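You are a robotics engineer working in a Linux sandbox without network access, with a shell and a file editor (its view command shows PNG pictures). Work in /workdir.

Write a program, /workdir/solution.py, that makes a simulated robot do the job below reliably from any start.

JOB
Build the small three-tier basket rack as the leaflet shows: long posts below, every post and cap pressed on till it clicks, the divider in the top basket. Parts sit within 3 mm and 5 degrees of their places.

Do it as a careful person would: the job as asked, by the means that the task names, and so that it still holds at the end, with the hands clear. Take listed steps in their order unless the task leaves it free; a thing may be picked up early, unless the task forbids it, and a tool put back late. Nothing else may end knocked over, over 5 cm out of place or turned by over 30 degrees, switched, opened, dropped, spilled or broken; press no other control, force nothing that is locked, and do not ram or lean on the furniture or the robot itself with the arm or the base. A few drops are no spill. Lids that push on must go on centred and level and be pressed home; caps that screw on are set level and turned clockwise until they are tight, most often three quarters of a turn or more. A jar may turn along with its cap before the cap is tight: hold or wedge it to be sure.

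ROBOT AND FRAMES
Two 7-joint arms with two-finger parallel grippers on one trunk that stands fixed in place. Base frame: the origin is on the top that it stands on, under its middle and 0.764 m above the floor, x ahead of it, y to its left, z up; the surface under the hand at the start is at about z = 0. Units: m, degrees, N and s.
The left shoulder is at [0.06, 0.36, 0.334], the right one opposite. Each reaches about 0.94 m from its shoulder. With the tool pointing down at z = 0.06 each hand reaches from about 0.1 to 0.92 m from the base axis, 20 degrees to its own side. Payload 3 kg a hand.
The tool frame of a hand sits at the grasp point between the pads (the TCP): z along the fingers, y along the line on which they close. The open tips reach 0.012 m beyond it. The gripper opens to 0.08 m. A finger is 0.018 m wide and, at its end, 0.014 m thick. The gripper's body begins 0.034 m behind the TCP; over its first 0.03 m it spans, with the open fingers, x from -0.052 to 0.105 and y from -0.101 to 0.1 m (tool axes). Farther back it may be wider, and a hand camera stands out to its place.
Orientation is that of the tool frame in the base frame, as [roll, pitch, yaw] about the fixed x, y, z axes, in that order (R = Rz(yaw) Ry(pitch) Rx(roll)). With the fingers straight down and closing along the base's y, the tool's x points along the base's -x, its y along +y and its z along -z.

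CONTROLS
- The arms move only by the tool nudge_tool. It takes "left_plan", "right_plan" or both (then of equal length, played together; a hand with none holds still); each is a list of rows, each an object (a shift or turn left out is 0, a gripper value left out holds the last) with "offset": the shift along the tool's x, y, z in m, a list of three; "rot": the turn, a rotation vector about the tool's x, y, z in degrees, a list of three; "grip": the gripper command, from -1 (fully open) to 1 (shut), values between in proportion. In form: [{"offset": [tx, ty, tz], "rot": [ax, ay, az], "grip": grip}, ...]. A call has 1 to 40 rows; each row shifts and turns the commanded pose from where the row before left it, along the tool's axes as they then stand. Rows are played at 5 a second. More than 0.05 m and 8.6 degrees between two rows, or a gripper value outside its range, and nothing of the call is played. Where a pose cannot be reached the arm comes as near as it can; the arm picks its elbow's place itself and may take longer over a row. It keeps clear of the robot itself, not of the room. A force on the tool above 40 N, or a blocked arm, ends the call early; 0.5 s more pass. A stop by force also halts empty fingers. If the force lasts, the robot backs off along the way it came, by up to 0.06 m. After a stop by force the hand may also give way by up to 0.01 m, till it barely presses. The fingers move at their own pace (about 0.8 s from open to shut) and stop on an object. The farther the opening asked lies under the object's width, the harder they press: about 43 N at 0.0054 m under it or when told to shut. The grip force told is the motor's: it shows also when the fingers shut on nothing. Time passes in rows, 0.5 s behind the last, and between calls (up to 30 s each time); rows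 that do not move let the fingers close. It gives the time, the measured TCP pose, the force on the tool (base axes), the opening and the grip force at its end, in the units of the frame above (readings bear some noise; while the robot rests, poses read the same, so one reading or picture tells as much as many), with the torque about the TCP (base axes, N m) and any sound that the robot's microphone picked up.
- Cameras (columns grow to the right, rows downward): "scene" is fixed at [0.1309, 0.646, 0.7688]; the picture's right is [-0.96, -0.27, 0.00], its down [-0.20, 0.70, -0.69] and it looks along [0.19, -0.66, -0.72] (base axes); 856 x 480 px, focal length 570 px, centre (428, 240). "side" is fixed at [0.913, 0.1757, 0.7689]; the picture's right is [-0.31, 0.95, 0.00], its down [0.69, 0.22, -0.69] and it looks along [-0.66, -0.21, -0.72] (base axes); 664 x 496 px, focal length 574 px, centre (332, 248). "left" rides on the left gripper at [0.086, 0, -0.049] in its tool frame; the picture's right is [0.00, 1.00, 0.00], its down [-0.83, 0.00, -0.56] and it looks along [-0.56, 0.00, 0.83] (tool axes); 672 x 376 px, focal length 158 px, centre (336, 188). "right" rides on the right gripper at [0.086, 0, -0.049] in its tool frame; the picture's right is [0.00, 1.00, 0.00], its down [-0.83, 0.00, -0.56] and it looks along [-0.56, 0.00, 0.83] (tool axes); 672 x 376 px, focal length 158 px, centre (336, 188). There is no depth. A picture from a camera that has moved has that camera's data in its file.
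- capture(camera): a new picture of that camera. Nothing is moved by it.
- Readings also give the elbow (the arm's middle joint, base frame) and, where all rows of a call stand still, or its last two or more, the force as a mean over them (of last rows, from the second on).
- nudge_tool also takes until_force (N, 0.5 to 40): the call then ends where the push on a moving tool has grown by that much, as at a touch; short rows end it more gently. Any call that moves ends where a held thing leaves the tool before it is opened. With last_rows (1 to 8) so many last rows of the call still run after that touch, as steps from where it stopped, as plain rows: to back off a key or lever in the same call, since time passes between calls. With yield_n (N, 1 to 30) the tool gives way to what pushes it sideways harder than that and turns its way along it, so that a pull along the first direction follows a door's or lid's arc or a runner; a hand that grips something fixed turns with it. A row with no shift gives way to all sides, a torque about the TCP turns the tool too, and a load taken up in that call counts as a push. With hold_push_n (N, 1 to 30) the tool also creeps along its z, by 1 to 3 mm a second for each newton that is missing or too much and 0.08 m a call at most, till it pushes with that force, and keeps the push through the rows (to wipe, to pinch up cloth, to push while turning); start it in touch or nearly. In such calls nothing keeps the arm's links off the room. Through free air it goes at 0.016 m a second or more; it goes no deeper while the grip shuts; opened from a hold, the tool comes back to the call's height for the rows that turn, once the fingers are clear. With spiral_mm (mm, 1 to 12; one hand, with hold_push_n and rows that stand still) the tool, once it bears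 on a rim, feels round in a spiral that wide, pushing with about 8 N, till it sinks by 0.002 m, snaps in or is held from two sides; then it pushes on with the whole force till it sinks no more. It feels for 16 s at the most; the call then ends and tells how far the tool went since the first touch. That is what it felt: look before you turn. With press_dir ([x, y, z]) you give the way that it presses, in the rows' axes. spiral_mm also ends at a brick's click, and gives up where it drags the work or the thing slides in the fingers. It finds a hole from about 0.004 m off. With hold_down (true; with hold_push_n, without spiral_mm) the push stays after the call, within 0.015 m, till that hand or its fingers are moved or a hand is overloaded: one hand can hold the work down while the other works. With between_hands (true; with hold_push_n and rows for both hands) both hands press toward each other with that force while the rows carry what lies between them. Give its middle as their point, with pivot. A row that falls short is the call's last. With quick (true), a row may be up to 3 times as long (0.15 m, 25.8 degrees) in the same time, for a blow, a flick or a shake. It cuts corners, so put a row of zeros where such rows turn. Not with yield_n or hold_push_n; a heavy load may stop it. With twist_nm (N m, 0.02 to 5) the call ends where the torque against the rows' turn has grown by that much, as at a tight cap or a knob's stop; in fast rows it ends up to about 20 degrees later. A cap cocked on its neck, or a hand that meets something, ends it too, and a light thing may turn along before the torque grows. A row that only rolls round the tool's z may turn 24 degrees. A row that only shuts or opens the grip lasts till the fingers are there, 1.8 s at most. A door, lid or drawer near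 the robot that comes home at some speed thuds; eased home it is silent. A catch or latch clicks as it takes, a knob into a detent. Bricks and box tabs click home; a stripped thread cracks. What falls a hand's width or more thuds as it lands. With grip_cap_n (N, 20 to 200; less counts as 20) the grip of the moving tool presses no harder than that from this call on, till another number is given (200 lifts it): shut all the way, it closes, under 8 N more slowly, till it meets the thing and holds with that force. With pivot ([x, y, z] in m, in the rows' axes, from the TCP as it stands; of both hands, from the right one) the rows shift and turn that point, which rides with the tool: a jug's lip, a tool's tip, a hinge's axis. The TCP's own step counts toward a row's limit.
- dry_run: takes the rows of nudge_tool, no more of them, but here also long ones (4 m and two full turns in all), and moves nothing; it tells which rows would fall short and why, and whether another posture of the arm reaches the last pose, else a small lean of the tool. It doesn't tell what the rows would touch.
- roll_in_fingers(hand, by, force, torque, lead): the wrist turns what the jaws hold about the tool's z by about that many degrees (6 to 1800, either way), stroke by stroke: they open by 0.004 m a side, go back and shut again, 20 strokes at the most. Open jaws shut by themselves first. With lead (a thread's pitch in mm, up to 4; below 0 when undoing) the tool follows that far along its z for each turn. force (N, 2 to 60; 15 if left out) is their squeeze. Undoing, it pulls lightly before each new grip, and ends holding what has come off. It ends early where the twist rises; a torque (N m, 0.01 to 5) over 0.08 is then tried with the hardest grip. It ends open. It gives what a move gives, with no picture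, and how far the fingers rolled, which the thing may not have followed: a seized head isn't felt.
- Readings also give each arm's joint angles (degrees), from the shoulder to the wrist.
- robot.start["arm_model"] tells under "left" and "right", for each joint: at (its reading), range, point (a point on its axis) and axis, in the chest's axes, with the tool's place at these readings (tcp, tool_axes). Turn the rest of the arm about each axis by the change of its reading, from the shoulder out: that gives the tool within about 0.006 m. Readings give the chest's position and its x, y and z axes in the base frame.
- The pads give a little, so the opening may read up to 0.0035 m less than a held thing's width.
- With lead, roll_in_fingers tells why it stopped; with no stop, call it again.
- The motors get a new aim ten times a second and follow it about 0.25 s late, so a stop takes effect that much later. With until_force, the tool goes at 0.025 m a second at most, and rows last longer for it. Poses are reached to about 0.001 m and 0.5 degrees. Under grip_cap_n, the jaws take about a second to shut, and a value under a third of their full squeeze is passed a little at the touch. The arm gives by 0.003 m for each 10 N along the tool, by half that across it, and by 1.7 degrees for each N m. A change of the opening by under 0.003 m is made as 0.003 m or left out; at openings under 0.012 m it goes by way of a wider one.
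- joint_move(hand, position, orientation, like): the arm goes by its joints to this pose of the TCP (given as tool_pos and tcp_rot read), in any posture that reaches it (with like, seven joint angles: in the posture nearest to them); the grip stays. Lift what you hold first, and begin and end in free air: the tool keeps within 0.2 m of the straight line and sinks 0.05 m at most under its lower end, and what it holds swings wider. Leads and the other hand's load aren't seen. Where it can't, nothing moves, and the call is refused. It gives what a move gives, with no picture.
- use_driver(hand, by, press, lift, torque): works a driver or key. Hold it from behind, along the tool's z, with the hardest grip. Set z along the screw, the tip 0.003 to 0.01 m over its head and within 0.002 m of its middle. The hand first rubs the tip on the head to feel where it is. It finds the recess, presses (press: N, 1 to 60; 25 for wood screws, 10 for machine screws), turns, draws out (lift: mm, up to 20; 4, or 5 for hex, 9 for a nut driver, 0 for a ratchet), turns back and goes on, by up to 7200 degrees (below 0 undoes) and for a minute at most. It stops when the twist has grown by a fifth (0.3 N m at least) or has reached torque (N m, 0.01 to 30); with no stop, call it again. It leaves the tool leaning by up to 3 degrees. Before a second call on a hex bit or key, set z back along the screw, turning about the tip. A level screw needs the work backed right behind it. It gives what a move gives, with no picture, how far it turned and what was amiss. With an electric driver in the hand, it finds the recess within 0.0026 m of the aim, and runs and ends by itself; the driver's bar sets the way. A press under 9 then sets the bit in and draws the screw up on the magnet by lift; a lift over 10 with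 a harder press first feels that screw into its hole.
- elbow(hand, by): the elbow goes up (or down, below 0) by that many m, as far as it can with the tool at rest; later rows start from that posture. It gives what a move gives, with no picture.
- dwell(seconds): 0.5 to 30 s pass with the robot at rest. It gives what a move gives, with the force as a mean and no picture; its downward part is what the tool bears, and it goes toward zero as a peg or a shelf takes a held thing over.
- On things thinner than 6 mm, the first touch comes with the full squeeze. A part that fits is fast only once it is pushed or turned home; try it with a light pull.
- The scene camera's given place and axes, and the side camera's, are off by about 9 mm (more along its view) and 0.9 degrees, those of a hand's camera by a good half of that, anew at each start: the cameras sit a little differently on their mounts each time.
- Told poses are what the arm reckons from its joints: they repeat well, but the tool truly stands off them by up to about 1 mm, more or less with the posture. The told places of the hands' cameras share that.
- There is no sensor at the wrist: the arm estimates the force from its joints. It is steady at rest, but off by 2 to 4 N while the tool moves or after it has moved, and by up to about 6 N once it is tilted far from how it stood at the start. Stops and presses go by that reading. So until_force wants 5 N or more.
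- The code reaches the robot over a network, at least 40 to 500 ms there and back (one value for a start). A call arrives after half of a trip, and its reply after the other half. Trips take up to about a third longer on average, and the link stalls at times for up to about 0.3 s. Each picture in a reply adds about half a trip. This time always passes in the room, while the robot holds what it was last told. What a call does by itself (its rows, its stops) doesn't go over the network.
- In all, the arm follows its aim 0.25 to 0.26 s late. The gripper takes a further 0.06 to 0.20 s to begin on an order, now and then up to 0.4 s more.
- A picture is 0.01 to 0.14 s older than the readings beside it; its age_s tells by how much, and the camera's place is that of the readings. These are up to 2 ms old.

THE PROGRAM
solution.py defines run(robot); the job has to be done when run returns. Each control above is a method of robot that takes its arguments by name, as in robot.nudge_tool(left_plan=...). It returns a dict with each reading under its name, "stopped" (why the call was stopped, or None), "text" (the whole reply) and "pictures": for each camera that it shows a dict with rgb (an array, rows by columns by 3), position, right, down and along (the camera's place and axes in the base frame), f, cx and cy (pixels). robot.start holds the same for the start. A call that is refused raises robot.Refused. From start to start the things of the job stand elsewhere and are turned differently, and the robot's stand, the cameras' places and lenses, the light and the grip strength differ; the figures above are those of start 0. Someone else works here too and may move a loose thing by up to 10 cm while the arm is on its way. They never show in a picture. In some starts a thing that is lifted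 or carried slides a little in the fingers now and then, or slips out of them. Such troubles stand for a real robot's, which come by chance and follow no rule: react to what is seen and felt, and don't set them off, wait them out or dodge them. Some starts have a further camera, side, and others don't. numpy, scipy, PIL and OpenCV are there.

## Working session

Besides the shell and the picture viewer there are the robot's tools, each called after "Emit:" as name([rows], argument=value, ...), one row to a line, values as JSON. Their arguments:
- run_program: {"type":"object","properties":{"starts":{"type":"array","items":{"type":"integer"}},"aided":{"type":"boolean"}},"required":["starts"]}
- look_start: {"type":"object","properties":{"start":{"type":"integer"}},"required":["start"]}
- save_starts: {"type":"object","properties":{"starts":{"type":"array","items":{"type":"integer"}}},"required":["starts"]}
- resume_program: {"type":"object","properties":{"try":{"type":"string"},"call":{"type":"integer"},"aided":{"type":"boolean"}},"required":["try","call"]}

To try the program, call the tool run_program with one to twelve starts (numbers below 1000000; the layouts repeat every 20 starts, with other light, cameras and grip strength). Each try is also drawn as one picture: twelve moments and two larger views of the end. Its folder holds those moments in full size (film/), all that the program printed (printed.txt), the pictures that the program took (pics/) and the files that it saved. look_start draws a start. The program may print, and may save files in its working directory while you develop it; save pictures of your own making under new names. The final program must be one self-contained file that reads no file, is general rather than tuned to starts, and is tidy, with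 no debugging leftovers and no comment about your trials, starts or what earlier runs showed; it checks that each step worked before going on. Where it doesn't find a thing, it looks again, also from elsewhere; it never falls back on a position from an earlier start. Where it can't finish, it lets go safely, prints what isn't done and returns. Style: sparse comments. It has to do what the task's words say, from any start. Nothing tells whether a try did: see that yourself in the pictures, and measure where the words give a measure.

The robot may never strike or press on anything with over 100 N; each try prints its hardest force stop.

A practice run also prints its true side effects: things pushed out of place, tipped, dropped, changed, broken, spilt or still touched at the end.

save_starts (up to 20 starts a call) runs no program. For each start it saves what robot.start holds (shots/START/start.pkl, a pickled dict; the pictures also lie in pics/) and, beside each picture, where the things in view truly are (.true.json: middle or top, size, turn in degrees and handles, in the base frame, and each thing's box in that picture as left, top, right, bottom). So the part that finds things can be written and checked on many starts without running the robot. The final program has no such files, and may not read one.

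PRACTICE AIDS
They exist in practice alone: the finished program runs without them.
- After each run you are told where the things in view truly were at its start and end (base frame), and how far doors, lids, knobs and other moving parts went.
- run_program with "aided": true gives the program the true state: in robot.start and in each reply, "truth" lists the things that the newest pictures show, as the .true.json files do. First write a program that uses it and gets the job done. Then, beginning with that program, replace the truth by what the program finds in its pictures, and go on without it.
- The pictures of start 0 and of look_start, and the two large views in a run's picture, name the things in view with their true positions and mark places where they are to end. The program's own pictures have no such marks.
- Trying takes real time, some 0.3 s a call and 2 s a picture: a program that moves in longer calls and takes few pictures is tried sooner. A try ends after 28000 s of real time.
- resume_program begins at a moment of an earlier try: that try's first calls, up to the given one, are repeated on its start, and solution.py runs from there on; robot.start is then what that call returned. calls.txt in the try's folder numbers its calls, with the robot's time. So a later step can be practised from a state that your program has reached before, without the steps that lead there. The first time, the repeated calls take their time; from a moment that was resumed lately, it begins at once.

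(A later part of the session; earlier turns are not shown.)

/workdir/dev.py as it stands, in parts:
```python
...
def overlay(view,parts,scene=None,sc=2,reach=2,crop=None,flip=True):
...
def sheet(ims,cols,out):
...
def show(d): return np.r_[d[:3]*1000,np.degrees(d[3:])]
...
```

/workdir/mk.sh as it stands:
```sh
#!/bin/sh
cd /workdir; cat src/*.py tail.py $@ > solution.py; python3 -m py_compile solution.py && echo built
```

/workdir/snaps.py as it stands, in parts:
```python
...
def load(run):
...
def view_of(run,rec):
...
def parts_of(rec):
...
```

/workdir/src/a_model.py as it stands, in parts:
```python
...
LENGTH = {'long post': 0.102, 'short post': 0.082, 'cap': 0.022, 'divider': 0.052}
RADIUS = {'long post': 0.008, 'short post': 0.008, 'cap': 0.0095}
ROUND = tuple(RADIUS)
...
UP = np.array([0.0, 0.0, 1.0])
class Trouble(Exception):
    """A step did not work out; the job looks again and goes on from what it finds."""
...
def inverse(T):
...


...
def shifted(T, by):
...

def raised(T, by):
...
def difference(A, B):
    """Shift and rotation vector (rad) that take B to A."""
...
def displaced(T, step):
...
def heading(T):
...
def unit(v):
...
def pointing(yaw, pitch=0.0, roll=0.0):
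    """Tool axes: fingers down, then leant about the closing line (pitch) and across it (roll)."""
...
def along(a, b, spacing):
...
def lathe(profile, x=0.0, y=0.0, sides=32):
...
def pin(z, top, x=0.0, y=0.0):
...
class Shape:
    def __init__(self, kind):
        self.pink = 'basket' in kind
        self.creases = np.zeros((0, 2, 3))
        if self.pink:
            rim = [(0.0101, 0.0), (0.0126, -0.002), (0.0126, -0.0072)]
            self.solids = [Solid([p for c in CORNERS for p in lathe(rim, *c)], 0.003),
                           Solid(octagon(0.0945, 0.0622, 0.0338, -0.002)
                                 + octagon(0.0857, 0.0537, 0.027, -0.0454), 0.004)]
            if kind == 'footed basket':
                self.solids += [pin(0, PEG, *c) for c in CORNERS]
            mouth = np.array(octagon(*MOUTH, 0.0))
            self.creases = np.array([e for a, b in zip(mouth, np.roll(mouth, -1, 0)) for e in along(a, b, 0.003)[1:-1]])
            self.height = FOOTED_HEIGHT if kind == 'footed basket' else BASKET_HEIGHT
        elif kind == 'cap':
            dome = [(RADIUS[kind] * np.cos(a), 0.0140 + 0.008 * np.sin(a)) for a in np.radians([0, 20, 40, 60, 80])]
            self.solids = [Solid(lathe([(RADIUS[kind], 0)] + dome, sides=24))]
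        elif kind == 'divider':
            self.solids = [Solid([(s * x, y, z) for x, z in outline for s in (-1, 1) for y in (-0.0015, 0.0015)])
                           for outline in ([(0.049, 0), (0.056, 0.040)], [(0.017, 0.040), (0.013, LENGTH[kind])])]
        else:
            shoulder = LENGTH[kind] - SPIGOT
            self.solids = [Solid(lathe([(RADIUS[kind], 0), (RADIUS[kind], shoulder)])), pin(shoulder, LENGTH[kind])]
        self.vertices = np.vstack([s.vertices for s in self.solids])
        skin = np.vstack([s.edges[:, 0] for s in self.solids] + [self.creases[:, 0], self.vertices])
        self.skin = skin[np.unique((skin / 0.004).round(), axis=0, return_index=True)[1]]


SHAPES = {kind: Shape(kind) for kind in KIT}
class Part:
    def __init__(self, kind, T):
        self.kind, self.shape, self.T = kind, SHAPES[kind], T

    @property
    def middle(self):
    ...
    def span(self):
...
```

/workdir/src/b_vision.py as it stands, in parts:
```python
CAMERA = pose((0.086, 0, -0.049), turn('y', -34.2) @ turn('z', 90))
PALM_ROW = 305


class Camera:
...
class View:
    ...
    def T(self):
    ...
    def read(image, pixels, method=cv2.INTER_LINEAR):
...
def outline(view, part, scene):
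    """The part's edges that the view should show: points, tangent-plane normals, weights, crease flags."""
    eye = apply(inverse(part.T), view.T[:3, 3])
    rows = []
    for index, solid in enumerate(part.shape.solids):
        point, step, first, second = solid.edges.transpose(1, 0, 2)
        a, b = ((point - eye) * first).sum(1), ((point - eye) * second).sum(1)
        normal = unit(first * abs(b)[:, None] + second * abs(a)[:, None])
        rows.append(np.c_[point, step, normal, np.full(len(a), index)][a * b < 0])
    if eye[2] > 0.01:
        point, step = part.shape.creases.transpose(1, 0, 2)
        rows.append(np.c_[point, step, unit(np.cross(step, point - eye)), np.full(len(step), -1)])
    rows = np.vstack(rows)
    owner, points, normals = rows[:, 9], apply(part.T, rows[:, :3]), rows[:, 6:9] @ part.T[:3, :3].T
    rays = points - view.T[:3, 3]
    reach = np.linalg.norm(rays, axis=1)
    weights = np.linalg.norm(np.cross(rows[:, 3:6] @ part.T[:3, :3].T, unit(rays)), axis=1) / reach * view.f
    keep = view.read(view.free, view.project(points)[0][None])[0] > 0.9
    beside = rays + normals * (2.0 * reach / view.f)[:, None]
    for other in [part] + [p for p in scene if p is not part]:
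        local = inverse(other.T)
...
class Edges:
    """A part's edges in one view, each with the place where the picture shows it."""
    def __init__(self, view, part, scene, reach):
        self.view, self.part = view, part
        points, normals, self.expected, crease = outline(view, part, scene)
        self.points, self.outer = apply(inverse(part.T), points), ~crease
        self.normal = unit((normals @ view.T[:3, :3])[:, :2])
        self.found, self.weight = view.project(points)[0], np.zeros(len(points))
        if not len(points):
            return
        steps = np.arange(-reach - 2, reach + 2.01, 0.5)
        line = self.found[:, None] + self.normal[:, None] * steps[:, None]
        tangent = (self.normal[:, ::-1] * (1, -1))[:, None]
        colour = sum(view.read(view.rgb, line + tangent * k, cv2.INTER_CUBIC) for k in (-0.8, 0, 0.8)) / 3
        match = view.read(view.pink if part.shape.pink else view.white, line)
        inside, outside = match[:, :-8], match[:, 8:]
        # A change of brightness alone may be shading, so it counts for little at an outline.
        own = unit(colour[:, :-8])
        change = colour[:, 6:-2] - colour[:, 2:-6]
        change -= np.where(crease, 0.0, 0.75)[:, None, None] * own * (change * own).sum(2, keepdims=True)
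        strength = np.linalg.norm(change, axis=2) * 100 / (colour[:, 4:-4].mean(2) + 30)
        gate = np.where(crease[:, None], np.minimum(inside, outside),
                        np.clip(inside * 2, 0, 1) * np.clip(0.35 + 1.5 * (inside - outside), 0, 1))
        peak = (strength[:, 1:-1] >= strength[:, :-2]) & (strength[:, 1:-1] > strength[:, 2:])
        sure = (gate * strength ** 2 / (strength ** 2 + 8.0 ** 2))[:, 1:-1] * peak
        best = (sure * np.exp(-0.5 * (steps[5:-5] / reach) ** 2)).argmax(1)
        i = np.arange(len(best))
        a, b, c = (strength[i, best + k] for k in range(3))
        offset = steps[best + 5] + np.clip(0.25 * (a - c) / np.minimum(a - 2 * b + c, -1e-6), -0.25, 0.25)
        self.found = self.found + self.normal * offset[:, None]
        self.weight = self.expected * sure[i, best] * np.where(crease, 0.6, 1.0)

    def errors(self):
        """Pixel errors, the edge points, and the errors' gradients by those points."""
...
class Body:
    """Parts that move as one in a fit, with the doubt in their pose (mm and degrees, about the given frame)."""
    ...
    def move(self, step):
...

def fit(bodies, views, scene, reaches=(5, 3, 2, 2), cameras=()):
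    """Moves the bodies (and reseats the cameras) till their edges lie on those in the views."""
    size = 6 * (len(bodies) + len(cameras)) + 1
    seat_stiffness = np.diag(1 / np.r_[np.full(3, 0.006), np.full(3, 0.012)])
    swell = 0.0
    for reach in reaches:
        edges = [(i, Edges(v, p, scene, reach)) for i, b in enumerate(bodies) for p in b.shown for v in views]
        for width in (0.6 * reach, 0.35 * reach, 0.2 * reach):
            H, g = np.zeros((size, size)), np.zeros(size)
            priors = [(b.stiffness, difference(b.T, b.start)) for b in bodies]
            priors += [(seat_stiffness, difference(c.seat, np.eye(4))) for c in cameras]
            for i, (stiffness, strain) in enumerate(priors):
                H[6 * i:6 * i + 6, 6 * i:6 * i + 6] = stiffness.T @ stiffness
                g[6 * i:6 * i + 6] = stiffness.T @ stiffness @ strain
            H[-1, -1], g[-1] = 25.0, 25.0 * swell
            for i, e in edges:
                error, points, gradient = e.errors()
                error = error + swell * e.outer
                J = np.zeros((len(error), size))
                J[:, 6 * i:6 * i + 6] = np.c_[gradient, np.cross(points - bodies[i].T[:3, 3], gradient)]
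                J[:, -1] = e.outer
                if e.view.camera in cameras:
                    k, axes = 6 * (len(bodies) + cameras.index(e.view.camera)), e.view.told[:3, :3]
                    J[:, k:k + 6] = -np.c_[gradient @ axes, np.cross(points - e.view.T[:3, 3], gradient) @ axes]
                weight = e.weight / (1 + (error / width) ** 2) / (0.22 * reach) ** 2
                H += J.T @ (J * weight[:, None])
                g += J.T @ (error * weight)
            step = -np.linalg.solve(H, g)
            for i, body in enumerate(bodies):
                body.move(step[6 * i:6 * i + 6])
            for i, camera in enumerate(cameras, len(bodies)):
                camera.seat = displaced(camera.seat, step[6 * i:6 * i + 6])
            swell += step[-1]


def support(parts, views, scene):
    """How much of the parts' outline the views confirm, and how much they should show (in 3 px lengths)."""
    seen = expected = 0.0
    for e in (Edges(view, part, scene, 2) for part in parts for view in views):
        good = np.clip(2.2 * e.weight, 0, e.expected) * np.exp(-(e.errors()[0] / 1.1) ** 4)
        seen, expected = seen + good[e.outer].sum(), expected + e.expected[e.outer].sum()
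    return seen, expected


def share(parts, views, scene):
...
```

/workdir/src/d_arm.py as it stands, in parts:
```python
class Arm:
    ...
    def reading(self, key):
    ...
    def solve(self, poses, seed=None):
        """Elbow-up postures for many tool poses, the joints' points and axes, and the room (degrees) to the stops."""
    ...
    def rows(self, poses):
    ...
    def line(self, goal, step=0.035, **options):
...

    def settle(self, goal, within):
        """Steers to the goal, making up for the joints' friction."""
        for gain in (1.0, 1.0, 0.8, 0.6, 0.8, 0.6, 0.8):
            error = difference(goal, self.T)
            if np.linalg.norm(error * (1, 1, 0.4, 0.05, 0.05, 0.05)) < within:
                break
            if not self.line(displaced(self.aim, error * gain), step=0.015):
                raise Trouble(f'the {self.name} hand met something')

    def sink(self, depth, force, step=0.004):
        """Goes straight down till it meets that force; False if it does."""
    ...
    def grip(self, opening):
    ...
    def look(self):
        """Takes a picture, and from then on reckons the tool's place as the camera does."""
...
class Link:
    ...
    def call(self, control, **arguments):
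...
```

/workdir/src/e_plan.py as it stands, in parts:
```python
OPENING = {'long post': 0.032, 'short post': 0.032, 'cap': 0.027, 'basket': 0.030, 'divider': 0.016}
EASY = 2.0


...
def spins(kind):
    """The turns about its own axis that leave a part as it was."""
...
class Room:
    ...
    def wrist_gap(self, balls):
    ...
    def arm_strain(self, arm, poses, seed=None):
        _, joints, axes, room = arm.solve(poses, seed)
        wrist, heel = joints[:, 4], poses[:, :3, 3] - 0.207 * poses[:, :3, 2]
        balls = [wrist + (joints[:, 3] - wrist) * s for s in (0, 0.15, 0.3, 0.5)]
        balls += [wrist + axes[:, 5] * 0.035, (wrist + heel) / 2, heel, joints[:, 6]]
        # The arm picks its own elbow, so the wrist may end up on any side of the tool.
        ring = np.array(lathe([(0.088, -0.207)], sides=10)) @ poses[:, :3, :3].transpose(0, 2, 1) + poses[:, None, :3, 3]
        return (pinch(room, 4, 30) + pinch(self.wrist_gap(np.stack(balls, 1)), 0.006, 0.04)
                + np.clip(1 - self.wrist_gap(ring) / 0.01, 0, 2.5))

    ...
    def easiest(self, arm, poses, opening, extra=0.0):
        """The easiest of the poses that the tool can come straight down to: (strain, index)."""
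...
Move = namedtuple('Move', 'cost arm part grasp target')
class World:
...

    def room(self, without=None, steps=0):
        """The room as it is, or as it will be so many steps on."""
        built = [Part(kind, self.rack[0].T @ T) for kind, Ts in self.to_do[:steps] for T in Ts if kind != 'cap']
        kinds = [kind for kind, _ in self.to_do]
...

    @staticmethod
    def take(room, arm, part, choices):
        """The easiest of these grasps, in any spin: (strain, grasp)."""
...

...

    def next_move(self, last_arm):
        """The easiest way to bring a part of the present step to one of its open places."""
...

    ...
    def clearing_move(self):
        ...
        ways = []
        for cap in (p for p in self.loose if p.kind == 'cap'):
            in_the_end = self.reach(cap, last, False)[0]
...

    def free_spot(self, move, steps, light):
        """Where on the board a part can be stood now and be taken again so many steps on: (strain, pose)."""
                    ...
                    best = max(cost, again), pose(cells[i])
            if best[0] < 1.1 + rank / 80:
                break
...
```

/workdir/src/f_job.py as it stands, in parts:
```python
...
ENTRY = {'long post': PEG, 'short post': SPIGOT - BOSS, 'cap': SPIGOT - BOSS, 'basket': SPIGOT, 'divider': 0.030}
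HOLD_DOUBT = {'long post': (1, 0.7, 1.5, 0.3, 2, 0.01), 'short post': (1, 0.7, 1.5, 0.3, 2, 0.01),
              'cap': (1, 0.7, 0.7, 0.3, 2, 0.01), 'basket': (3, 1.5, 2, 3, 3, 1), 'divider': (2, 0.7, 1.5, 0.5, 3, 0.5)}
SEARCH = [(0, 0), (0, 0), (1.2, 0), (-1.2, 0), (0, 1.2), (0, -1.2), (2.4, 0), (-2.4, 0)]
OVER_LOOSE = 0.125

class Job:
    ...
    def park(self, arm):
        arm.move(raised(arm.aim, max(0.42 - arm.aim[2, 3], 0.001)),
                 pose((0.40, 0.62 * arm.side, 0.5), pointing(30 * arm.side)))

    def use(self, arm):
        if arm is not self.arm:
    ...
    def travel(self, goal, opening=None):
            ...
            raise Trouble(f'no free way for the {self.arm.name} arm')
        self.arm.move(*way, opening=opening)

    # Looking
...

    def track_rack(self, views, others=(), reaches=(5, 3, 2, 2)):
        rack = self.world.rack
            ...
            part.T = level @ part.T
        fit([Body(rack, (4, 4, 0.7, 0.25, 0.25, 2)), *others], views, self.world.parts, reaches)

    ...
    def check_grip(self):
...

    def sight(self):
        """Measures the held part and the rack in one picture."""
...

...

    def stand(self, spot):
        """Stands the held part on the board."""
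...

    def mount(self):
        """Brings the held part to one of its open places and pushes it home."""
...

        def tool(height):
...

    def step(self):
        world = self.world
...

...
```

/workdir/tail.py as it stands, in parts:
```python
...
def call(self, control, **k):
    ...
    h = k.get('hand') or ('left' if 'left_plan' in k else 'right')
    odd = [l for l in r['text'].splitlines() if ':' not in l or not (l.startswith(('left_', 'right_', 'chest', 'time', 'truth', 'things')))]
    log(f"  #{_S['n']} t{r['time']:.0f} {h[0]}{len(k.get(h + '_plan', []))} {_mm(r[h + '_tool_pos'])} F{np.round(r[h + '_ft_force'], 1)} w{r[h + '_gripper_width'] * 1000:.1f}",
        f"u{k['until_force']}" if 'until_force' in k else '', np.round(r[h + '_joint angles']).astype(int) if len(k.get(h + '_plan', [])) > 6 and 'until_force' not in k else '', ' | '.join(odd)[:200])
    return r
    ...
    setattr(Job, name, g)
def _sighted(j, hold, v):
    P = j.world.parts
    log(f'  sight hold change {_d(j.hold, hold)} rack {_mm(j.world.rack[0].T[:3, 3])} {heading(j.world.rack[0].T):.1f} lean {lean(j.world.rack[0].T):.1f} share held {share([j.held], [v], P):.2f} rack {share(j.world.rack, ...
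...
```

View /workdir/v/a.png

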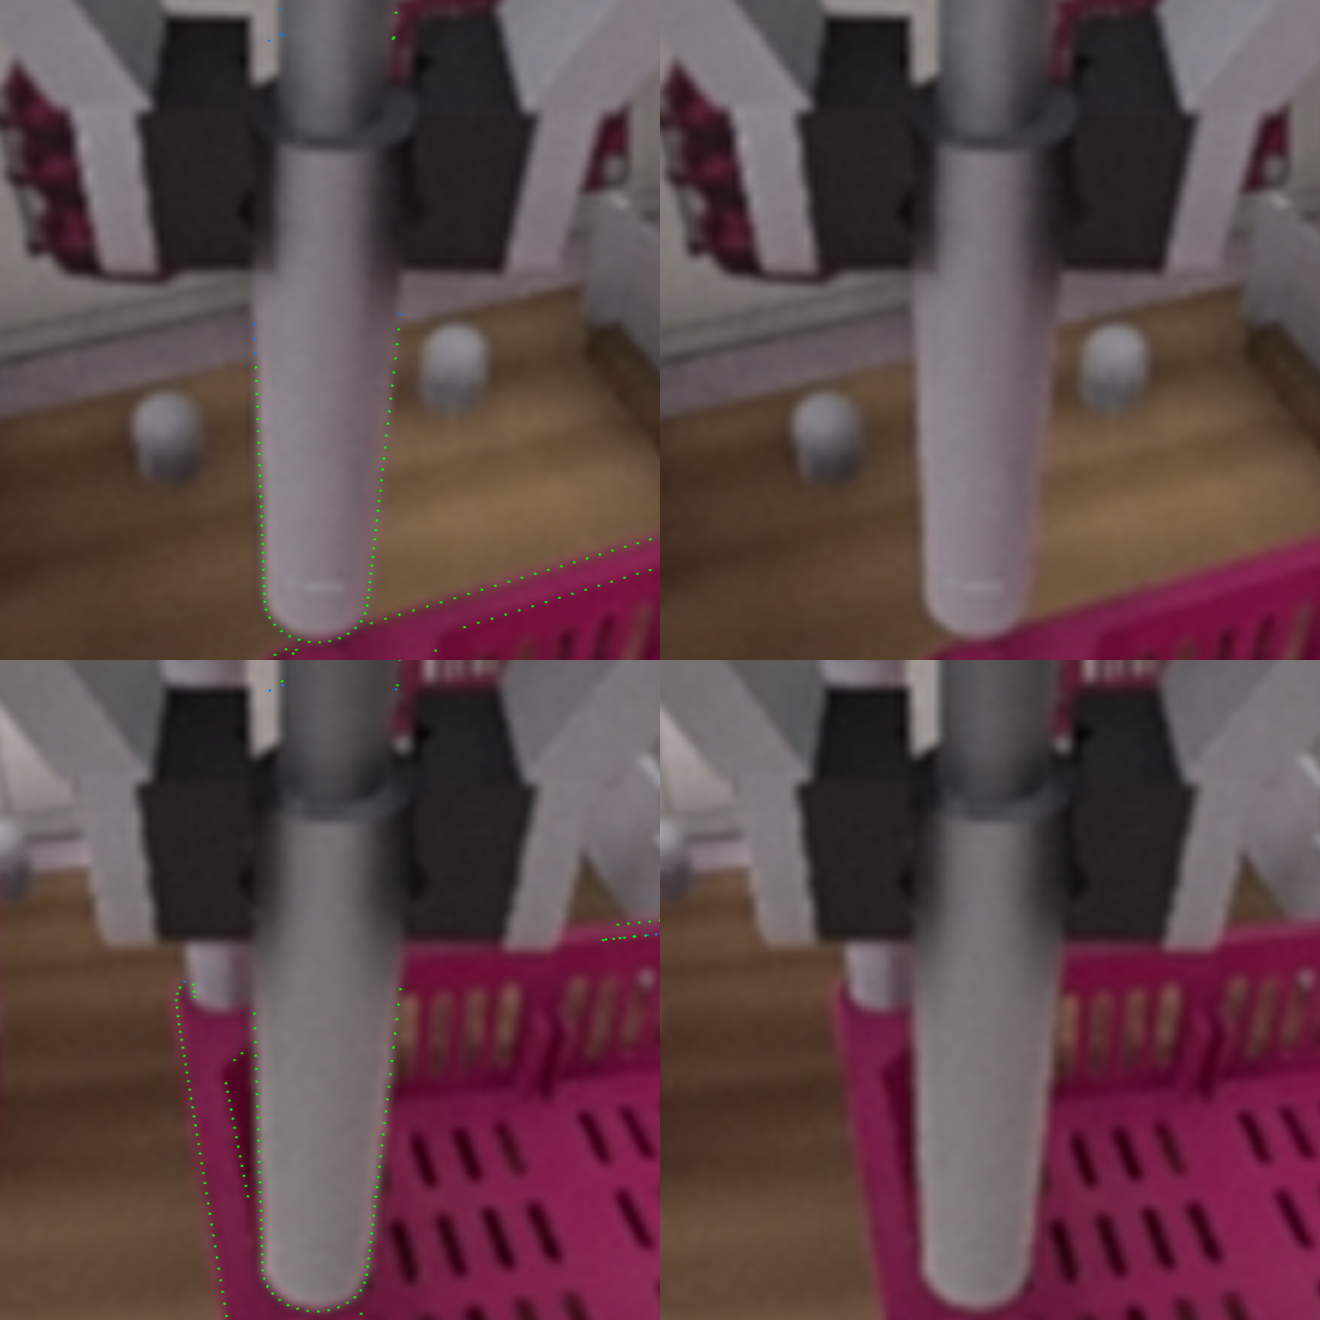

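```bash
cd /workdir && python3 - <<'EOF'
import re
def sub(f,a,b):
    s=open(f).read(); assert s.count(a)==1,(f,a,s.count(a)); open(f,'w').write(s.replace(a,b))
sub('src/a_model.py',"self.creases = np.zeros((0, 2, 3))","self.creases = np.zeros((0, 3, 3))")
sub('src/a_model.py',"self.creases = np.array([e for a, b in zip(mouth, np.roll(mouth, -1, 0)) for e in along(a, b, 0.003)[1:-1]])",
"self.creases = np.array([(*e, UP) for a, b in zip(mouth, np.roll(mouth, -1, 0))\n                                     for e in along(a, b, 0.003)[1:-1]])")
sub('src/a_model.py',"""pin(shoulder, LENGTH[kind])]
""","""pin(shoulder, LENGTH[kind])]
            ring = np.array(lathe([(RADIUS[kind], shoulder)]))
            self.creases = np.stack([ring, np.cross(UP, ring) * np.pi / 16, unit(ring * (1, 1, 0))], 1)
""")
sub('src/b_vision.py',"""    if eye[2] > 0.01:
        point, step = part.shape.creases.transpose(1, 0, 2)
        rows.append(np.c_[point, step, unit(np.cross(step, point - eye)), np.full(len(step), -1)])
""","""    point, step, facing = part.shape.creases.transpose(1, 0, 2)
    shows = (unit(eye - point) * facing).sum(1) > 0.25
    rows.append(np.c_[point, step, unit(np.cross(step, point - eye)), np.full(len(step), -1)][shows])
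""")
sub('src/b_vision.py',"self.view, self.part = view, part\n","self.view, self.part, self.swell = view, part, 0.0\n")
s=open('src/b_vision.py').read()
a=s.index('def fit('); b=s.index('def support(')
s=s[:a]+'''def fit(bodies, views, scene, reaches=(5, 3, 2, 2), cameras=()):
    """Moves the bodies (and reseats the cameras) till their edges lie on those in the views."""
    size = 6 * (len(bodies) + len(cameras))
    seat_stiffness = np.diag(1 / np.r_[np.full(3, 0.006), np.full(3, 0.012)])
    for reach in reaches:
        edges = [(i, Edges(v, p, scene, reach)) for i, b in enumerate(bodies) for p in b.shown for v in views]
        for width in (0.6 * reach, 0.35 * reach, 0.2 * reach):
            H, g = np.zeros((size, size)), np.zeros(size)
            priors = [(b.stiffness, difference(b.T, b.start)) for b in bodies]
            priors += [(seat_stiffness, difference(c.seat, np.eye(4))) for c in cameras]
            for i, (stiffness, strain) in enumerate(priors):
                H[6 * i:6 * i + 6, 6 * i:6 * i + 6] = stiffness.T @ stiffness
                g[6 * i:6 * i + 6] = stiffness.T @ stiffness @ strain
            for i, e in edges:
                error, points, gradient = e.errors()
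                J = np.zeros((len(error), size))
                J[:, 6 * i:6 * i + 6] = np.c_[gradient, np.cross(points - bodies[i].T[:3, 3], gradient)]
                if e.view.camera in cameras:
                    k, axes = 6 * (len(bodies) + cameras.index(e.view.camera)), e.view.told[:3, :3]
                    J[:, k:k + 6] = -np.c_[gradient @ axes, np.cross(points - e.view.T[:3, 3], gradient) @ axes]
                weight = e.weight / (1 + ((error + e.swell * e.outer) / width) ** 2) / (0.22 * reach) ** 2
                # Blur swells an outline by an amount that depends on its background; that is fitted out.
                outer = weight * e.outer
                firmness, pull = outer.sum() + SWELL ** -2, J.T @ outer
                e.swell = -(outer @ error) / firmness
                H += J.T @ (J * weight[:, None]) - np.outer(pull, pull) / firmness
                g += J.T @ (error * weight) + pull * e.swell
            step = -np.linalg.solve(H, g)
            for i, body in enumerate(bodies):
                body.move(step[6 * i:6 * i + 6])
            for i, camera in enumerate(cameras, len(bodies)):
                camera.seat = displaced(camera.seat, step[6 * i:6 * i + 6])


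'''+s[b:]
s=s.replace("PALM_ROW = 305\n","PALM_ROW = 305\nSWELL = 0.5\n")
open('src/b_vision.py','w').write(s)
sub('tail.py',"'truth', 'things')))]","'truth', 'things')))]\n    odd = [l for l in odd if 'joints allow' not in l]")
EOF
cat > w1.py <<'EOF'
from snaps import *
S=load('008_start0'); ims=[]
for i in (12,16):
  for doubt in ((0.5,0.7,1.5,0.3,1.5,0.01),(1,0.7,1.5,0.3,2,0.01),(3,0.7,3,0.3,3,0.01)):
    r=S[i]; v=view_of('008_start0',r); P=parts_of(r); h0=S[i-1]['hold']
    held=[p for p in P if p.where=='held'][0]; rack=[p for p in P if p.where=='rack']
    held.T=v.tool@h0
    fit([Body(rack,(4,4,0.7,0.25,0.25,2)),Body([held],doubt,v.tool)],[v],P)
    h=inverse(v.tool)@held.T
    print(i,doubt,'hold0',h0[:3,3]*1000,'change',show(difference(h,h0)),'rack',rack[0].T[:3,3]*1000,round(heading(rack[0].T),2))
  ims.append(overlay(v,[p for p in P if p.where!='loose'],P,sc=4,crop=(held.middle,70),flip=True))
sheet(ims,2,'v/a.png')
EOF
python3 w1.py
```

```text
12 (0.5, 0.7, 1.5, 0.3, 1.5, 0.01) hold0 [ 0.15  0.   73.98] change [ 0.23  0.    0.42  0.09  0.11 -0.  ] rack [310.42  20.44  60.32] 90.04
12 (1, 0.7, 1.5, 0.3, 2, 0.01) hold0 [ 0.15  0.   73.98] change [ 0.34  0.01  0.29  0.09  0.04 -0.  ] rack [310.42  20.44  60.32] 90.04
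12 (3, 0.7, 3, 0.3, 3, 0.01) hold0 [ 0.15  0.   73.98] change [ 0.74  0.04 -0.25  0.09 -0.33 -0.  ] rack [310.42  20.44  60.32] 90.04
16 (0.5, 0.7, 1.5, 0.3, 1.5, 0.01) hold0 [-0.2  -0.   74.28] change [-0.36  0.13  0.37  0.06 -0.29 -0.  ] rack [311.9   21.32  59.59] 88.69
16 (1, 0.7, 1.5, 0.3, 2, 0.01) hold0 [-0.2  -0.   74.28] change [-0.35  0.13  0.35  0.07 -0.31 -0.  ] rack [311.9   21.32  59.59] 88.69
16 (3, 0.7, 3, 0.3, 3, 0.01) hold0 [-0.2  -0.   74.28] change [-0.35  0.13  0.35  0.06 -0.3   0.  ] rack [311.9   21.32  59.59] 88.69
```

View /workdir/v/a.png

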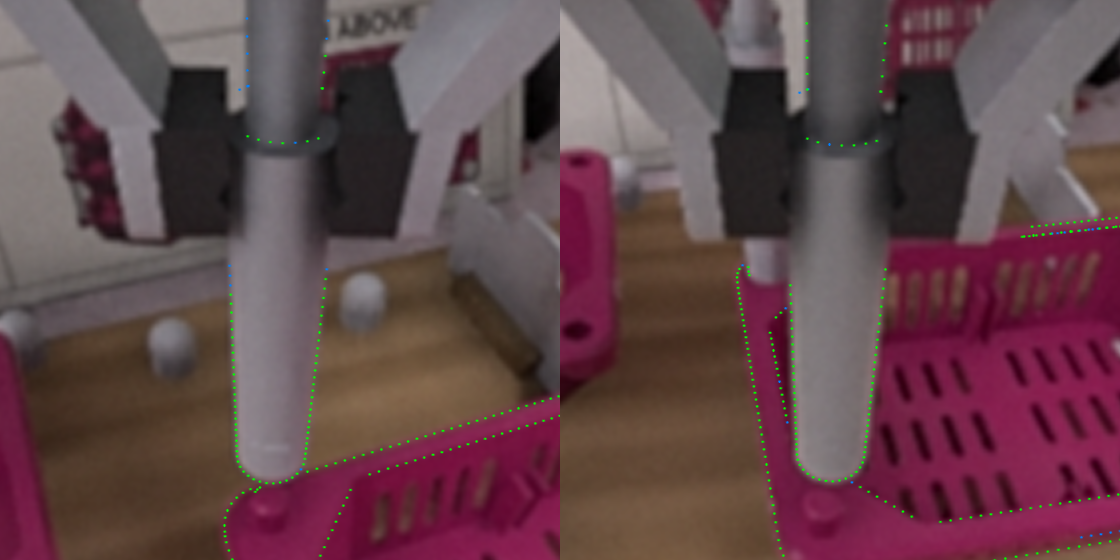

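```bash
cd /workdir && cat > ed.py <<'EOF'
def sub(f,a,b):
    s=open(f).read(); assert s.count(a)==1,(f,a,s.count(a)); open(f,'w').write(s.replace(a,b))
def between(f,a,b,new):
    s=open(f).read(); assert s.count(a)==1,(f,a,s.count(a)); i=s.index(a); j=s.index(b,i+1) if b else len(s)
    open(f,'w').write(s[:i]+new+s[j:])
EOF
python3 - <<'EOF'
from ed import *
sub('src/a_model.py',"self.kind, self.shape, self.T = kind, SHAPES[kind], T\n","self.kind, self.shape, self.T = kind, SHAPES[kind], T\n        self.cleared_at = None\n")
sub('src/d_arm.py','''    def settle(self, goal, within):''','''    def raise_elbow(self):
        """Turning the hand lets the elbow wander; this brings it back up."""
        wanted = self.solve([self.T])[1][0, 3, 2]
        if self.reading('elbow')[2] < wanted - 0.012:
            self.link.call('elbow', hand=self.name, by=wanted - self.reading('elbow')[2])
            self.aim = self.T

    def settle(self, goal, within):''')
sub('src/e_plan.py','''        _, joints, axes, room = arm.solve(poses, seed)
''','''        q, joints, axes, room = arm.solve(poses, seed)
''')
sub('src/e_plan.py','''                + np.clip(1 - self.wrist_gap(ring) / 0.01, 0, 2.5))''','''                + np.clip(1 - self.wrist_gap(ring) / 0.01, 0, 2.5) + ((q[:, 6] - arm.range[6].mean()) / 250) ** 2)''')
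between('src/e_plan.py','''    @staticmethod
    def put(''','''    def next_move(''','''    def put(self, room, arm, kind, targets, grasp):
        """The easiest way to bring a part so held to one of the targets: (strain, target's index, spin)."""
        choices = list(product(range(len(targets)), spins(kind)))
        poses = np.array([targets[k] @ spin @ grasp for k, spin in choices])
        # The camera sees most of the rack from outside it.
        outward = unit((poses[:, :3, 3] - self.rack[0].middle) * (1, 1, 0))
        cost, i = room.easiest(arm, poses, OPENING[kind], 0.2 * (1 - (poses[:, :3, 0] * outward).sum(1)))
        return (cost, *choices[i])

''')
between('src/e_plan.py','''        for cap in (p for p in self.loose if p.kind == 'cap'):''','''    def free_spot(''','''        for cap in (p for p in self.loose if p.kind == 'cap' and p.cleared_at != last):
            in_the_end = self.reach(cap, last, False)[0]
            if in_the_end > (EASY if last else 99):
                cost, grasp, arm = self.reach(cap, 0, True)
                later = self.reach(cap, roomy, True)[0] if roomy else in_the_end
                if np.isfinite(cost) and (not roomy or later > max(cost + 0.7, TIGHT)):
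                    ways.append((Move(cost, arm, cap, grasp, None), later))
        for move, later in sorted(ways, key=lambda w: w[0].cost):
            more, spot = self.free_spot(move, roomy or last, light=roomy > 0)
            move.part.cleared_at = last
            if more + 0.3 < later:
                return move._replace(target=spot)
        return None

''')
sub('src/e_plan.py',"EASY = 2.0\n","EASY, TIGHT = 2.3, 3.0\n")
sub('src/e_plan.py',"if best[0] < 1.1 + rank / 80:","if best[0] < 1.3 + rank / 80:")
sub('src/f_job.py','''        self.arm.move(*way, opening=opening)
''','''        if len(way) > 1:
            self.arm.move(*way[:2], opening=opening)
            self.arm.raise_elbow()
        self.arm.move(goal, opening=opening)
''')
sub('src/f_job.py','''pointing(30 * arm.side)))
''','''pointing(30 * arm.side)))
        arm.raise_elbow()
''')
between('src/f_job.py',"HOLD_DOUBT = ","OVER_LOOSE",'''HOLD_DOUBT = {'long post': (0.7, 0.7, 1.5, 0.3, 2, 0.01), 'short post': (0.7, 0.7, 1.5, 0.3, 2, 0.01),
              'cap': (0.3, 0.3, 0.3, 0.3, 1, 0.01), 'basket': (3, 1.5, 2, 3, 3, 1), 'divider': (1, 0.7, 1.5, 0.5, 3, 0.5)}
SEARCH = [(0, 0), (0, 0), (1.2, 0), (-1.2, 0), (0, 1.0), (0, -1.0), (2.4, 0), (-2.4, 0)]
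''')
sub('src/f_job.py','''    def track_rack(self, views, others=(), reaches=(5, 3, 2, 2)):''','''    def track_rack(self, views, others=(), reaches=(5, 3, 2, 2), tilt=0.25):''')
sub('src/f_job.py',"Body(rack, (4, 4, 0.7, 0.25, 0.25, 2))","Body(rack, (4, 4, 0.5 + tilt, tilt, tilt, 2))")
between('src/f_job.py',"    def sight(self","    def stand(",'''    def sight(self, tilt=0.25):
        """Measures the held part and the rack in one picture; tells how well the rack shows."""
        self.check_grip()
        view, part = self.arm.look(), self.held
        part.T = view.tool @ self.hold
        self.track_rack([view], [Body([part], HOLD_DOUBT[part.kind], view.tool)], tilt=tilt)
        self.hold = inverse(view.tool) @ part.T
        return share(self.world.rack, [view], self.world.parts)

    def let_go(self):
        arm, part = self.arm, self.held
        part.T = arm.T @ self.hold
        arm.line(raised(arm.aim, arm.T[2, 3] - arm.aim[2, 3]))
        arm.grip(OPENING[part.kind])
        self.held = None
        arm.line(raised(arm.aim, part.span[1] + 0.035 - arm.T[2, 3]), step=0.012)

''')
between('src/f_job.py',"    def mount(self","    def step(",'''    def start_on(self, place):
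        """Lowers the held part till it has begun to go onto its place on the rack."""
        arm, part, rack = self.arm, self.held, self.world.rack
        entry = ENTRY[part.kind]

        def tool(height):
            return raised(rack[0].T @ place, height) @ inverse(self.hold)

        if part.kind == 'basket':
            self.travel(tool(entry + 0.05))
            self.sight()
        self.travel(tool(entry + 0.016))
        for offset in SEARCH:
            clear = self.sight()
            if clear < 0.25:
                raise Trouble('the rack is no longer where it was')
            aside = arm.T[:3, :2] @ offset * (1e-3, 1e-3, 0)
            arm.settle(shifted(tool(entry + 0.010), aside), 0.001)
            arm.settle(shifted(tool(entry + 0.0035), aside), 0.0004)
            free, hold = arm.push, self.hold
            # On a miss the rack may tip instead of pushing back, so a picture has to confirm it.
            if arm.sink(0.008, 6, step=0.0006) and arm.push < free + 4 and self.sight(tilt=3) > 0.7 * clear:
                off = difference(part.T, rack[0].T @ place)
                if np.linalg.norm(off[:2]) < 0.003 and off[2] < entry - 0.002 and np.linalg.norm(off[3:5]) < 0.04:
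                    self.hold = hold
                    return
            arm.line(raised(arm.aim, 0.02), step=0.004)
        raise Trouble(f'the {part.kind} does not go on')

    def press_home(self, depth):
        arm, kind, clicks = self.arm, self.held.kind, self.link.clicks
        bottom = arm.T[2, 3] - depth
        arm.sink(depth, 10, step=0.0015)
        while arm.T[2, 3] > bottom - 0.003 and arm.push < (33 if kind in ROUND else 5) and self.link.clicks == clicks:
            arm.sink(0.0012, 35, step=0.0012)
        if kind in ROUND and self.link.clicks == clicks:
            raise Trouble(f'the {kind} did not click')

    def mount(self):
        """Brings the held part to one of its open places and pushes it home."""
        arm, part, world = self.arm, self.held, self.world
        kind, slots = world.to_do[0]
        cost, k, spin = world.put(world.room(part), arm, kind, [world.rack[0].T @ T for T in slots], inverse(self.hold))
        self.start_on(slots[k] @ spin)
        self.press_home(difference(arm.T @ self.hold, world.rack[0].T @ slots[k])[2])
        self.let_go()
        part.T = world.rack[0].T @ slots.pop(k) @ spin
        world.loose.remove(part)
        world.rack.append(part)
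        if not slots:
            world.to_do.pop(0)
        self.track_rack([arm.look()])

''')
sub('tail.py','''def _sighted(j, hold, v):
    P = j.world.parts''','''def _sighted(j, hold, r):
    P = j.world.parts; v = _S['view']''')
sub('tail.py',"np.round(r[h + '_joint angles']).astype(int) if len(k.get(h + '_plan', [])) > 6 and","np.round(r[h + '_joint angles']).astype(int) if (len(k.get(h + '_plan', [])) > 8 or control != 'nudge_tool') and")
sub('tail.py',"""{h[0]}{len(k.get(h + '_plan', []))} ""","""{h[0]}{len(k.get(h + '_plan', [])) or control} """)
EOF
./mk.sh
```

```text
built
```

Emit:
run_program(starts=[0], aided=true)

```text
start 0: the program ran to its end; ended at 188 s after 115 calls; force stops 0; side effects: rack long1 is still touched; rack long1 does not stay where it was left; picture: runs/009_start0/film.png
truly, at the start (base frame, m): small footed basket middle [0.31, 0.02, 0.041], turned -90.0 degrees; small basket middle [0.41, 0.265, 0.032], turned -90.0 degrees; small basket middle [0.41, -0.225, 0.032], turned -90.0 degrees; basket divider middle [0.45, -0.04, 0.035], turned -90.0 degrees; long post middle [0.26, 0.185, 0.06], turned -90.0 degrees; long post middle [0.26, 0.235, 0.06], turned -90.0 degrees; long post middle [0.26, 0.285, 0.06], turned -90.0 degrees; long post middle [0.26, 0.335, 0.06], turned -90.0 degrees; short post middle [0.26, -0.145, 0.05], turned -90.0 degrees; short post middle [0.26, -0.195, 0.05], turned -90.0 degrees; short post middle [0.26, -0.245, 0.05], turned -90.0 degrees; short post middle [0.26, -0.295, 0.05], turned -90.0 degrees; post cap middle [0.43, -0.087, 0.02], turned 64.0 degrees; post cap middle [0.505, 0.167, 0.02], turned 63.0 degrees; post cap middle [0.479, 0.107, 0.02],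 turned -170.0 degrees; post cap middle [0.306, 0.217, 0.02], turned -78.0 degrees
truly, at the end (base frame, m): small footed basket middle [0.313, 0.02, 0.051], turned -88.0 degrees; small basket middle [0.41, 0.265, 0.032], turned -90.0 degrees; small basket middle [0.41, -0.225, 0.032], turned -90.0 degrees; basket divider middle [0.45, -0.04, 0.035], turned -90.0 degrees; long post middle [0.377, -0.057, 0.125], turned -99.0 degrees; long post middle [0.368, 0.112, 0.108], turned -19.0 degrees; long post middle [0.26, 0.285, 0.06], turned -90.0 degrees; long post middle [0.26, 0.335, 0.06], turned -90.0 degrees; short post middle [0.26, -0.145, 0.05], turned -90.0 degrees; short post middle [0.26, -0.195, 0.05], turned -90.0 degrees; short post middle [0.26, -0.245, 0.05], turned -90.0 degrees; short post middle [0.26, -0.295, 0.05], turned -90.0 degrees; post cap middle [0.43, -0.087, 0.02], turned 64.0 degrees; post cap middle [0.505, 0.167, 0.02], turned 63.0 degrees; post cap middle [0.479, 0.107, 0.02], turned -170.0 degrees; post cap middle [0.306, 0.217, 0.02], turned -78.0 degrees
~~^^
  File "solution.py", line 1239, in build
    self.step()
    ~~~~~~~~~^^
  File "solution.py", line 1234, in step
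    self.mount()
    ~~~~~~~~~~^^
  File "solution.py", line 1294, in g
    try: r = f(self, *a, **k)
             ~^^^^^^^^^^^^^^^
  File "solution.py", line 1214, in mount
    self.press_home(difference(arm.T @ self.hold, world.rack[0].T @ slots[k])[2])
    ~~~~~~~~~~~~~~~^^^^^^^^^^^^^^^^^^^^^^^^^^^^^^^^^^^^^^^^^^^^^^^^^^^^^^^^^^^^^^
  File "solution.py", line 1206, in press_home
    raise Trouble(f'the {kind} did not click')
<run_path>.Trouble: the long post did not click

cpu 18 calls 115
```

```bash
cd /workdir; cat runs/009_start0/log.txt | cut -c1-170 | sed -n '1,200p' | grep -v '^  #.*look' | head -130
```

```text
first_survey 
  #1 t3 l14 [399.6 620.7 500.5] F[-1.8 -0.6  1.2] w80.0  [-11 -25 -20 118  -9  86   1] 
  #2 t7 r17 [ 399.2 -620.5  500.8] F[ 0.7 -1.6  1.1] w80.0  [-12 -25 -20 118  -9  86   0] 
  #3 t11 l14 [380.  200.1 379.8] F[-0.7  0.4 -0.1] w80.0  [ 10 -20  10 130  11  94  17] 
  #5 t13 l7 [379.5  -0.5 380.5] F[-0.6  0.1 -1.5] w80.0   
  #7 t15 l7 [ 380.3 -200.4  379.5] F[-1.   0.9 -1.3] w80.0   
  #9 t18 l9 [ 380.7 -195.6  379.9] F[-0.1 -0.2  0.7] w80.0  [41 16 22 91 -7 74 94] 
  #10 t20 l7 [ 380.1 -195.9  179.1] F[-1.3  0.1  0.7] w80.0   
  #12 t24 l18 [ 380.8 -195.5  179.5] F[-0.6  0.3  0.1] w80.0  [ 26  32  38 105 -25  52 -14] 
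  #13 t25 lelbow [ 380.6 -195.2  179.2] F[ 0.3 -0.2  0.2] w80.0  [ 33  30  30 105 -18  50 -18] 
  #14 t26 l2 [ 379.7 -195.7  180.3] F[0.8 0.2 0.4] w80.0   
  #16 t30 l18 [ 379.3 -195.3  179.6] F[-1.  -0.4 -0.6] w80.0  [  16   37   50  104  -34   55 -129] 
  #17 t32 lelbow [ 379.5 -195.3  180.3] F[-0.8 -0.9  0. ] w80.0  [  34   29   28  106  -18   50 -139] 
  #18 t33 l2 [ 380.  -196.4  180.2] F[-1.6  0.8  0.1] w80.0   
  #20 t35 l9 [370.2  23.9 179.7] F[-1.5 -1.5  0.1] w80.0  [  16   -1   31  145    0   35 -163] 
  #21 t36 l2 [370.2  23.7 179.7] F[-1.5 -1.2  0.1] w80.0   
  #23 t41 l18 [370.4  23.7 179.5] F[-0.6 -0.2 -0.4] w80.0  [ 16  -1  32 145   1  35 -44] 
  #24 t42 l2 [370.4  23.7 179.5] F[-0.7 -0.3 -0.3] w80.0   
  #26 t46 l18 [369.8  23.8 179.2] F[-0.1 -0.1  0.1] w80.0  [ 15  -1  32 145   0  35  77] 
  #27 t47 l2 [369.8  23.8 179.2] F[-0.1  0.   0.1] w80.0   
  #29 t50 l10 [370.4  24.  179.4] F[-1.   0.2 -0.2] w80.0  [ 11  12  30 128  15  65  32] 
  #30 t51 l2 [370.4  24.  179.4] F[-0.9  0.3  0. ] w80.0   
  #32 t53 l8 [320.4  24.1 179.7] F[-0.4 -0.1  0.8] w80.0   
  #33 t54 l2 [320.5  24.  179.7] F[-0.7 -0.1  0.9] w80.0   
  #35 t60 l26 [401.5 619.3 498.1] F[-1.4 -0.3 -0.7] w80.0  [  4 -28 -32 118 -14  87   6] 
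  #36 t66 r27 [380.8 246.6 499.8] F[ 0.9 -0.5  0.5] w80.0  [ 38  37  47  48 -27 103 102] 
  #37 t69 r11 [380.6 246.2 179.9] F[ 0.9 -1.8 -0.2] w80.0  [ 27  42  43  92 -32  59 110] 
  #39 t73 r18 [381.2 245.6 180.2] F[ 1.1 -0.3  1. ] w80.0  [ 16  53  60  91 -49  66  -2] 
  #40 t75 relbow [381.  245.9 180.7] F[ 0.4 -1.3  0.8] w80.0  [ 39  36  28  94 -20  55 -16] 
  #41 t76 r2 [380.3 244.9 179.2] F[ 0.1 -1.3  0.5] w80.0   
  #43 t80 r18 [380.4 244.9 179.4] F[-0.6 -2.6  1.8] w80.0  [  24   44   47   93  -36   59 -128] 
  #44 t81 relbow [379.7 244.8 178.8] F[-0.8 -1.5  1.4] w80.0  [  41   36   26   94  -18   54 -138] 
  #45 t82 r2 [379.5 245.1 179.8] F[ 0.2 -1.5  2. ] w80.0   
  #47 t85 r9 [369.7  24.7 180.9] F[-0.3 -1.   1.5] w80.0  [  21    5   30  138   -5   38 -156] 
  #48 t86 r2 [369.7  24.7 180.8] F[-0.4 -1.2  1.4] w80.0   
  #50 t90 r18 [369.8  24.3 180.7] F[ 0.5 -1.2  1. ] w80.0  [ 27   5  24 138  -3  38 -36] 
  #51 t91 r2 [369.8  24.2 180.6] F[ 0.5 -1.2  1.2] w80.0   
  #53 t96 r18 [369.9  24.4 180.7] F[-0.1 -0.5  1.6] w80.0  [ 33   5  18 138  -2  37  83] 
  #54 t96 r2 [369.9  24.4 180.7] F[-0.2 -0.6  1.6] w80.0   
  #56 t99 r10 [370.3  24.7 180.7] F[-0.4 -1.2  0.4] w80.0  [ 25  16  20 121  17  66  35] 
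  #57 t100 r2 [370.3  24.7 180.8] F[-0.4 -1.4  0.4] w80.0   
  #59 t103 r8 [319.1  25.6 180.3] F[ 0.2 -2.   1. ] w80.0   
  #60 t104 r2 [319.3  25.5 180.2] F[ 0.2 -1.9  0.9] w80.0   
update 
  parts [('basket', [411, 265, 33], 0), ('basket', [411, -224, 32], 0), ('divider', [450, -39, 36], 0), ('long post', [261, 185, 61], 0), ('short post', [261, -144, 51], 
take long post [260.6 185.4  60.8] right cost 1.5 yaw 120 pitch 0
  #62 t123 r19 [259.4 185.9 179.8] F[ 0.  -2.3  1.5] w32.5  [ 38  20  33 120 -16  44 -39] 
  #63 t124 r3 [259.7 185.5 137.7] F[ 0.  -1.3 -0.3] w32.5   
  #65 t125 r1 [259.4 185.  130.1] F[ 1.  -2.2 -0.6] w32.5   
  #66 t126 r1 [261.  184.6 129.2] F[ 0.4 -1.6 -0.7] w32.5   
  #67 t129 r12 [261.4 184.5  83.6] F[ 0.4 -0.4 -0.1] w32.5 u9  
  #68 t130 r1 [260.5 184.   83.4] F[ 0.7 -0.5 -0.8] w32.5   
  #69 t131 r1 [260.5 184.1  83.5] F[ 0.7 -0.4 -0.8] w14.8   
  #70 t132 r4 [260.7 184.3 114.4] F[ 0.9 -2.2 -0.5] w14.8   
mount 
  #71 t135 r12 [365.6 -65.7 199.8] F[ 0.1 -1.   0.7] w14.8  [ 19  -9  25 150   6  38 -70] 
  #72 t136 r3 [365.5 -65.7 163.3] F[-0.1 -1.2  0.6] w14.8   
  sight hold change [-0.5 -0.3  0.5  0.1 -0.4  0. ] rack [310.4  20.7  59.9] 89.8 lean 0.2 share held 0.86 rack 0.84
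  #74 t138 r1 [365.7 -67.  154.8] F[ 0.1 -0.7  0.9] w14.8   
  #75 t138 r1 [364.6 -67.4 149.2] F[-0.1  0.   0.6] w14.8   
  #76 t139 r1 [365.6 -67.  149. ] F[-0.1 -0.2  1. ] w14.8   
  #77 t142 r14 [365.7 -67.  140.6] F[ 0.7 -0.4  0.9] w14.8 u6  
  sight hold change [-0.3  0.1  1.4 -0.1 -0.3  0. ] rack [310.1  20.7  59.1] 90.0 lean 0.5 share held 0.85 rack 0.91
  #79 t144 r6 [367.  -67.4 135.2] F[ 1.3 -2.8  8.8] w14.8 u10  
  #80 t146 r2 [367.2 -66.8 134.5] F[ 2.1 -3.4 10.1] w14.8 u35  
  #81 t146 r2 [367.6 -66.2 134.3] F[ 0.3 -3.4 14.6] w14.8 u35  heard: snap
let_go 
  #82 t147 r1 [365.7 -67.2 135.1] F[ 1.2 -1.8  0.9] w14.8   
  #83 t148 r1 [365.7 -67.2 135.1] F[ 0.5 -1.7  0.4] w31.9   
  #84 t150 r6 [366.1 -67.4 197.5] F[-0.7 -0.9  0.6] w31.9   
take long post [260.6 235.2  60.8] right cost 2.0 yaw 120 pitch 0
  #86 t154 r12 [260.  235.4 195.5] F[ 1.  -0.5 -0.3] w31.9  [ 41  27  33 108 -19  51 -36] 
  #87 t155 r3 [259.5 235.4 137. ] F[-0.5 -1.9 -0.8] w31.9   
  #89 t156 r1 [259.7 235.9 129.2] F[-0.6 -1.7 -0.3] w31.9   
  #90 t159 r12 [260.5 235.8  83.8] F[ 1.2 -1.1 -0.1] w31.9 u9  
  #91 t160 r1 [260.6 235.6  83.7] F[ 1.1 -1.4  0. ] w14.8   
  #92 t162 r4 [260.1 235.2 113.2] F[ 1.1 -2.   0.3] w14.8   
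mount 
  #93 t165 r13 [364.3 108.9 199.7] F[ 0.1 -0.2  1.9] w14.8  [  12   17   46  124  -17   46 -121] 
  #94 t166 r3 [364.3 108.9 161.8] F[-0.1 -0.8  1.3] w14.8   
  sight hold change [-0.6  0.8  0.2 -0.4 -0.5 -0. ] rack [310.1  19.9  59.8] 90.3 lean 0.5 share held 0.68 rack 0.74
  #96 t167 r1 [363.5 107.5 156.7] F[-0.8 -1.1  1.1] w14.8   
  #97 t168 r1 [363.8 107.6 149.4] F[-0.4 -0.8  1.5] w14.8   
  #98 t171 r14 [364.1 107.7 141.3] F[ 0.1 -1.   1.7] w14.8 u6  
  sight hold change [ 0.3 -0.   0.   0.   0.3  0. ] rack [309.9  20.   59.1] 89.8 lean 0.6 share held 0.65 rack 0.80
  #100 t173 r6 [364.7 108.2 135.1] F[ 0.3 -1.   6.8] w14.8 u10  
  #101 t174 r2 [364.7 108.  135. ] F[ 0.7 -0.7  8.3] w14.8 u35  
  #102 t175 r2 [365.1 108.6 134.6] F[ 1.2 -0.2 10.1] w14.8 u35  
  #103 t176 r2 [365.5 109.2 134. ] F[ 1.6  0.8 11.9] w14.8 u35  
  #104 t177 r2 [365.7 109.2 133.8] F[ 2.4  1.1 14. ] w14.8 u35  
  #105 t178 r2 [366.  109.4 133.6] F[ 2.2  0.7 16.6] w14.8 u35  
  #106 t179 r2 [366.2 109.9 133.2] F[ 1.8  0.2 18.8] w14.8 u35  
  #107 t180 r2 [365.8 110.2 133.1] F[ 2.3  0.5 20.9] w14.8 u35  
  #108 t181 r2 [366.6 111.  133. ] F[ 2.4  0.8 22.6] w14.8 u35  
  #109 t182 r2 [366.8 110.9 132.8] F[ 2.6  1.5 25.3] w14.8 u35  
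  #110 t183 r2 [367.3 111.3 132.3] F[ 2.8  1.8 26.7] w14.8 u35  
  #111 t184 r2 [367.  111.7 132.1] F[ 3.2  1.8 28.8] w14.8 u35  
  #112 t185 r2 [367.4 111.6 131.9] F[ 3.4  2.4 30.6] w15.1 u35  
  #113 t186 r2 [367.7 112.2 131.5] F[ 3.5  2.2 30.3] w15.1 u35  
  #114 t187 r2 [368.3 111.9 131.1] F[ 4.2  2.8 32.2] w15.1 u35  
  #115 t188 r2 [368.3 112.8 129.9] F[ 4.3  2.5 32.6] w15.1 u35  
TROUBLE in mount: the long post did not click
Traceback (most recent call last):
  File "solution.py", line 1310, in run
    try: _run(robot)
         ~~~~^^^^^^^
  File "solution.py", line 1244, in run
    Job(robot).build()
    ~~~~~~~~~~~~~~~~^^
  File "solution.py", line 1239, in build
    self.step()
    ~~~~~~~~~^^
  File "solution.py", line 1234, in step
    self.mount()
    ~~~~~~~~~~^^
  File "solution.py", line 1294, in g
    try: r = f(self, *a, **k)
             ~^^^^^^^^^^^^^^^
  File "solution.py", line 1214, in mount
    self.press_home(difference(arm.T @ self.hold, world.rack[0].T @ slots[k])[2])
    ~~~~~~~~~~~~~~~^^^^^^^^^^^^^^^^^^^^^^^^^^^^^^^^^^^^^^^^^^^^^^^^^^^^^^^^^^^^^^
  File "solution.py", line 1206, in press_home
    raise Trouble(f'the {kind} did not click')
<run_path>.Trouble: the long post did not click
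```

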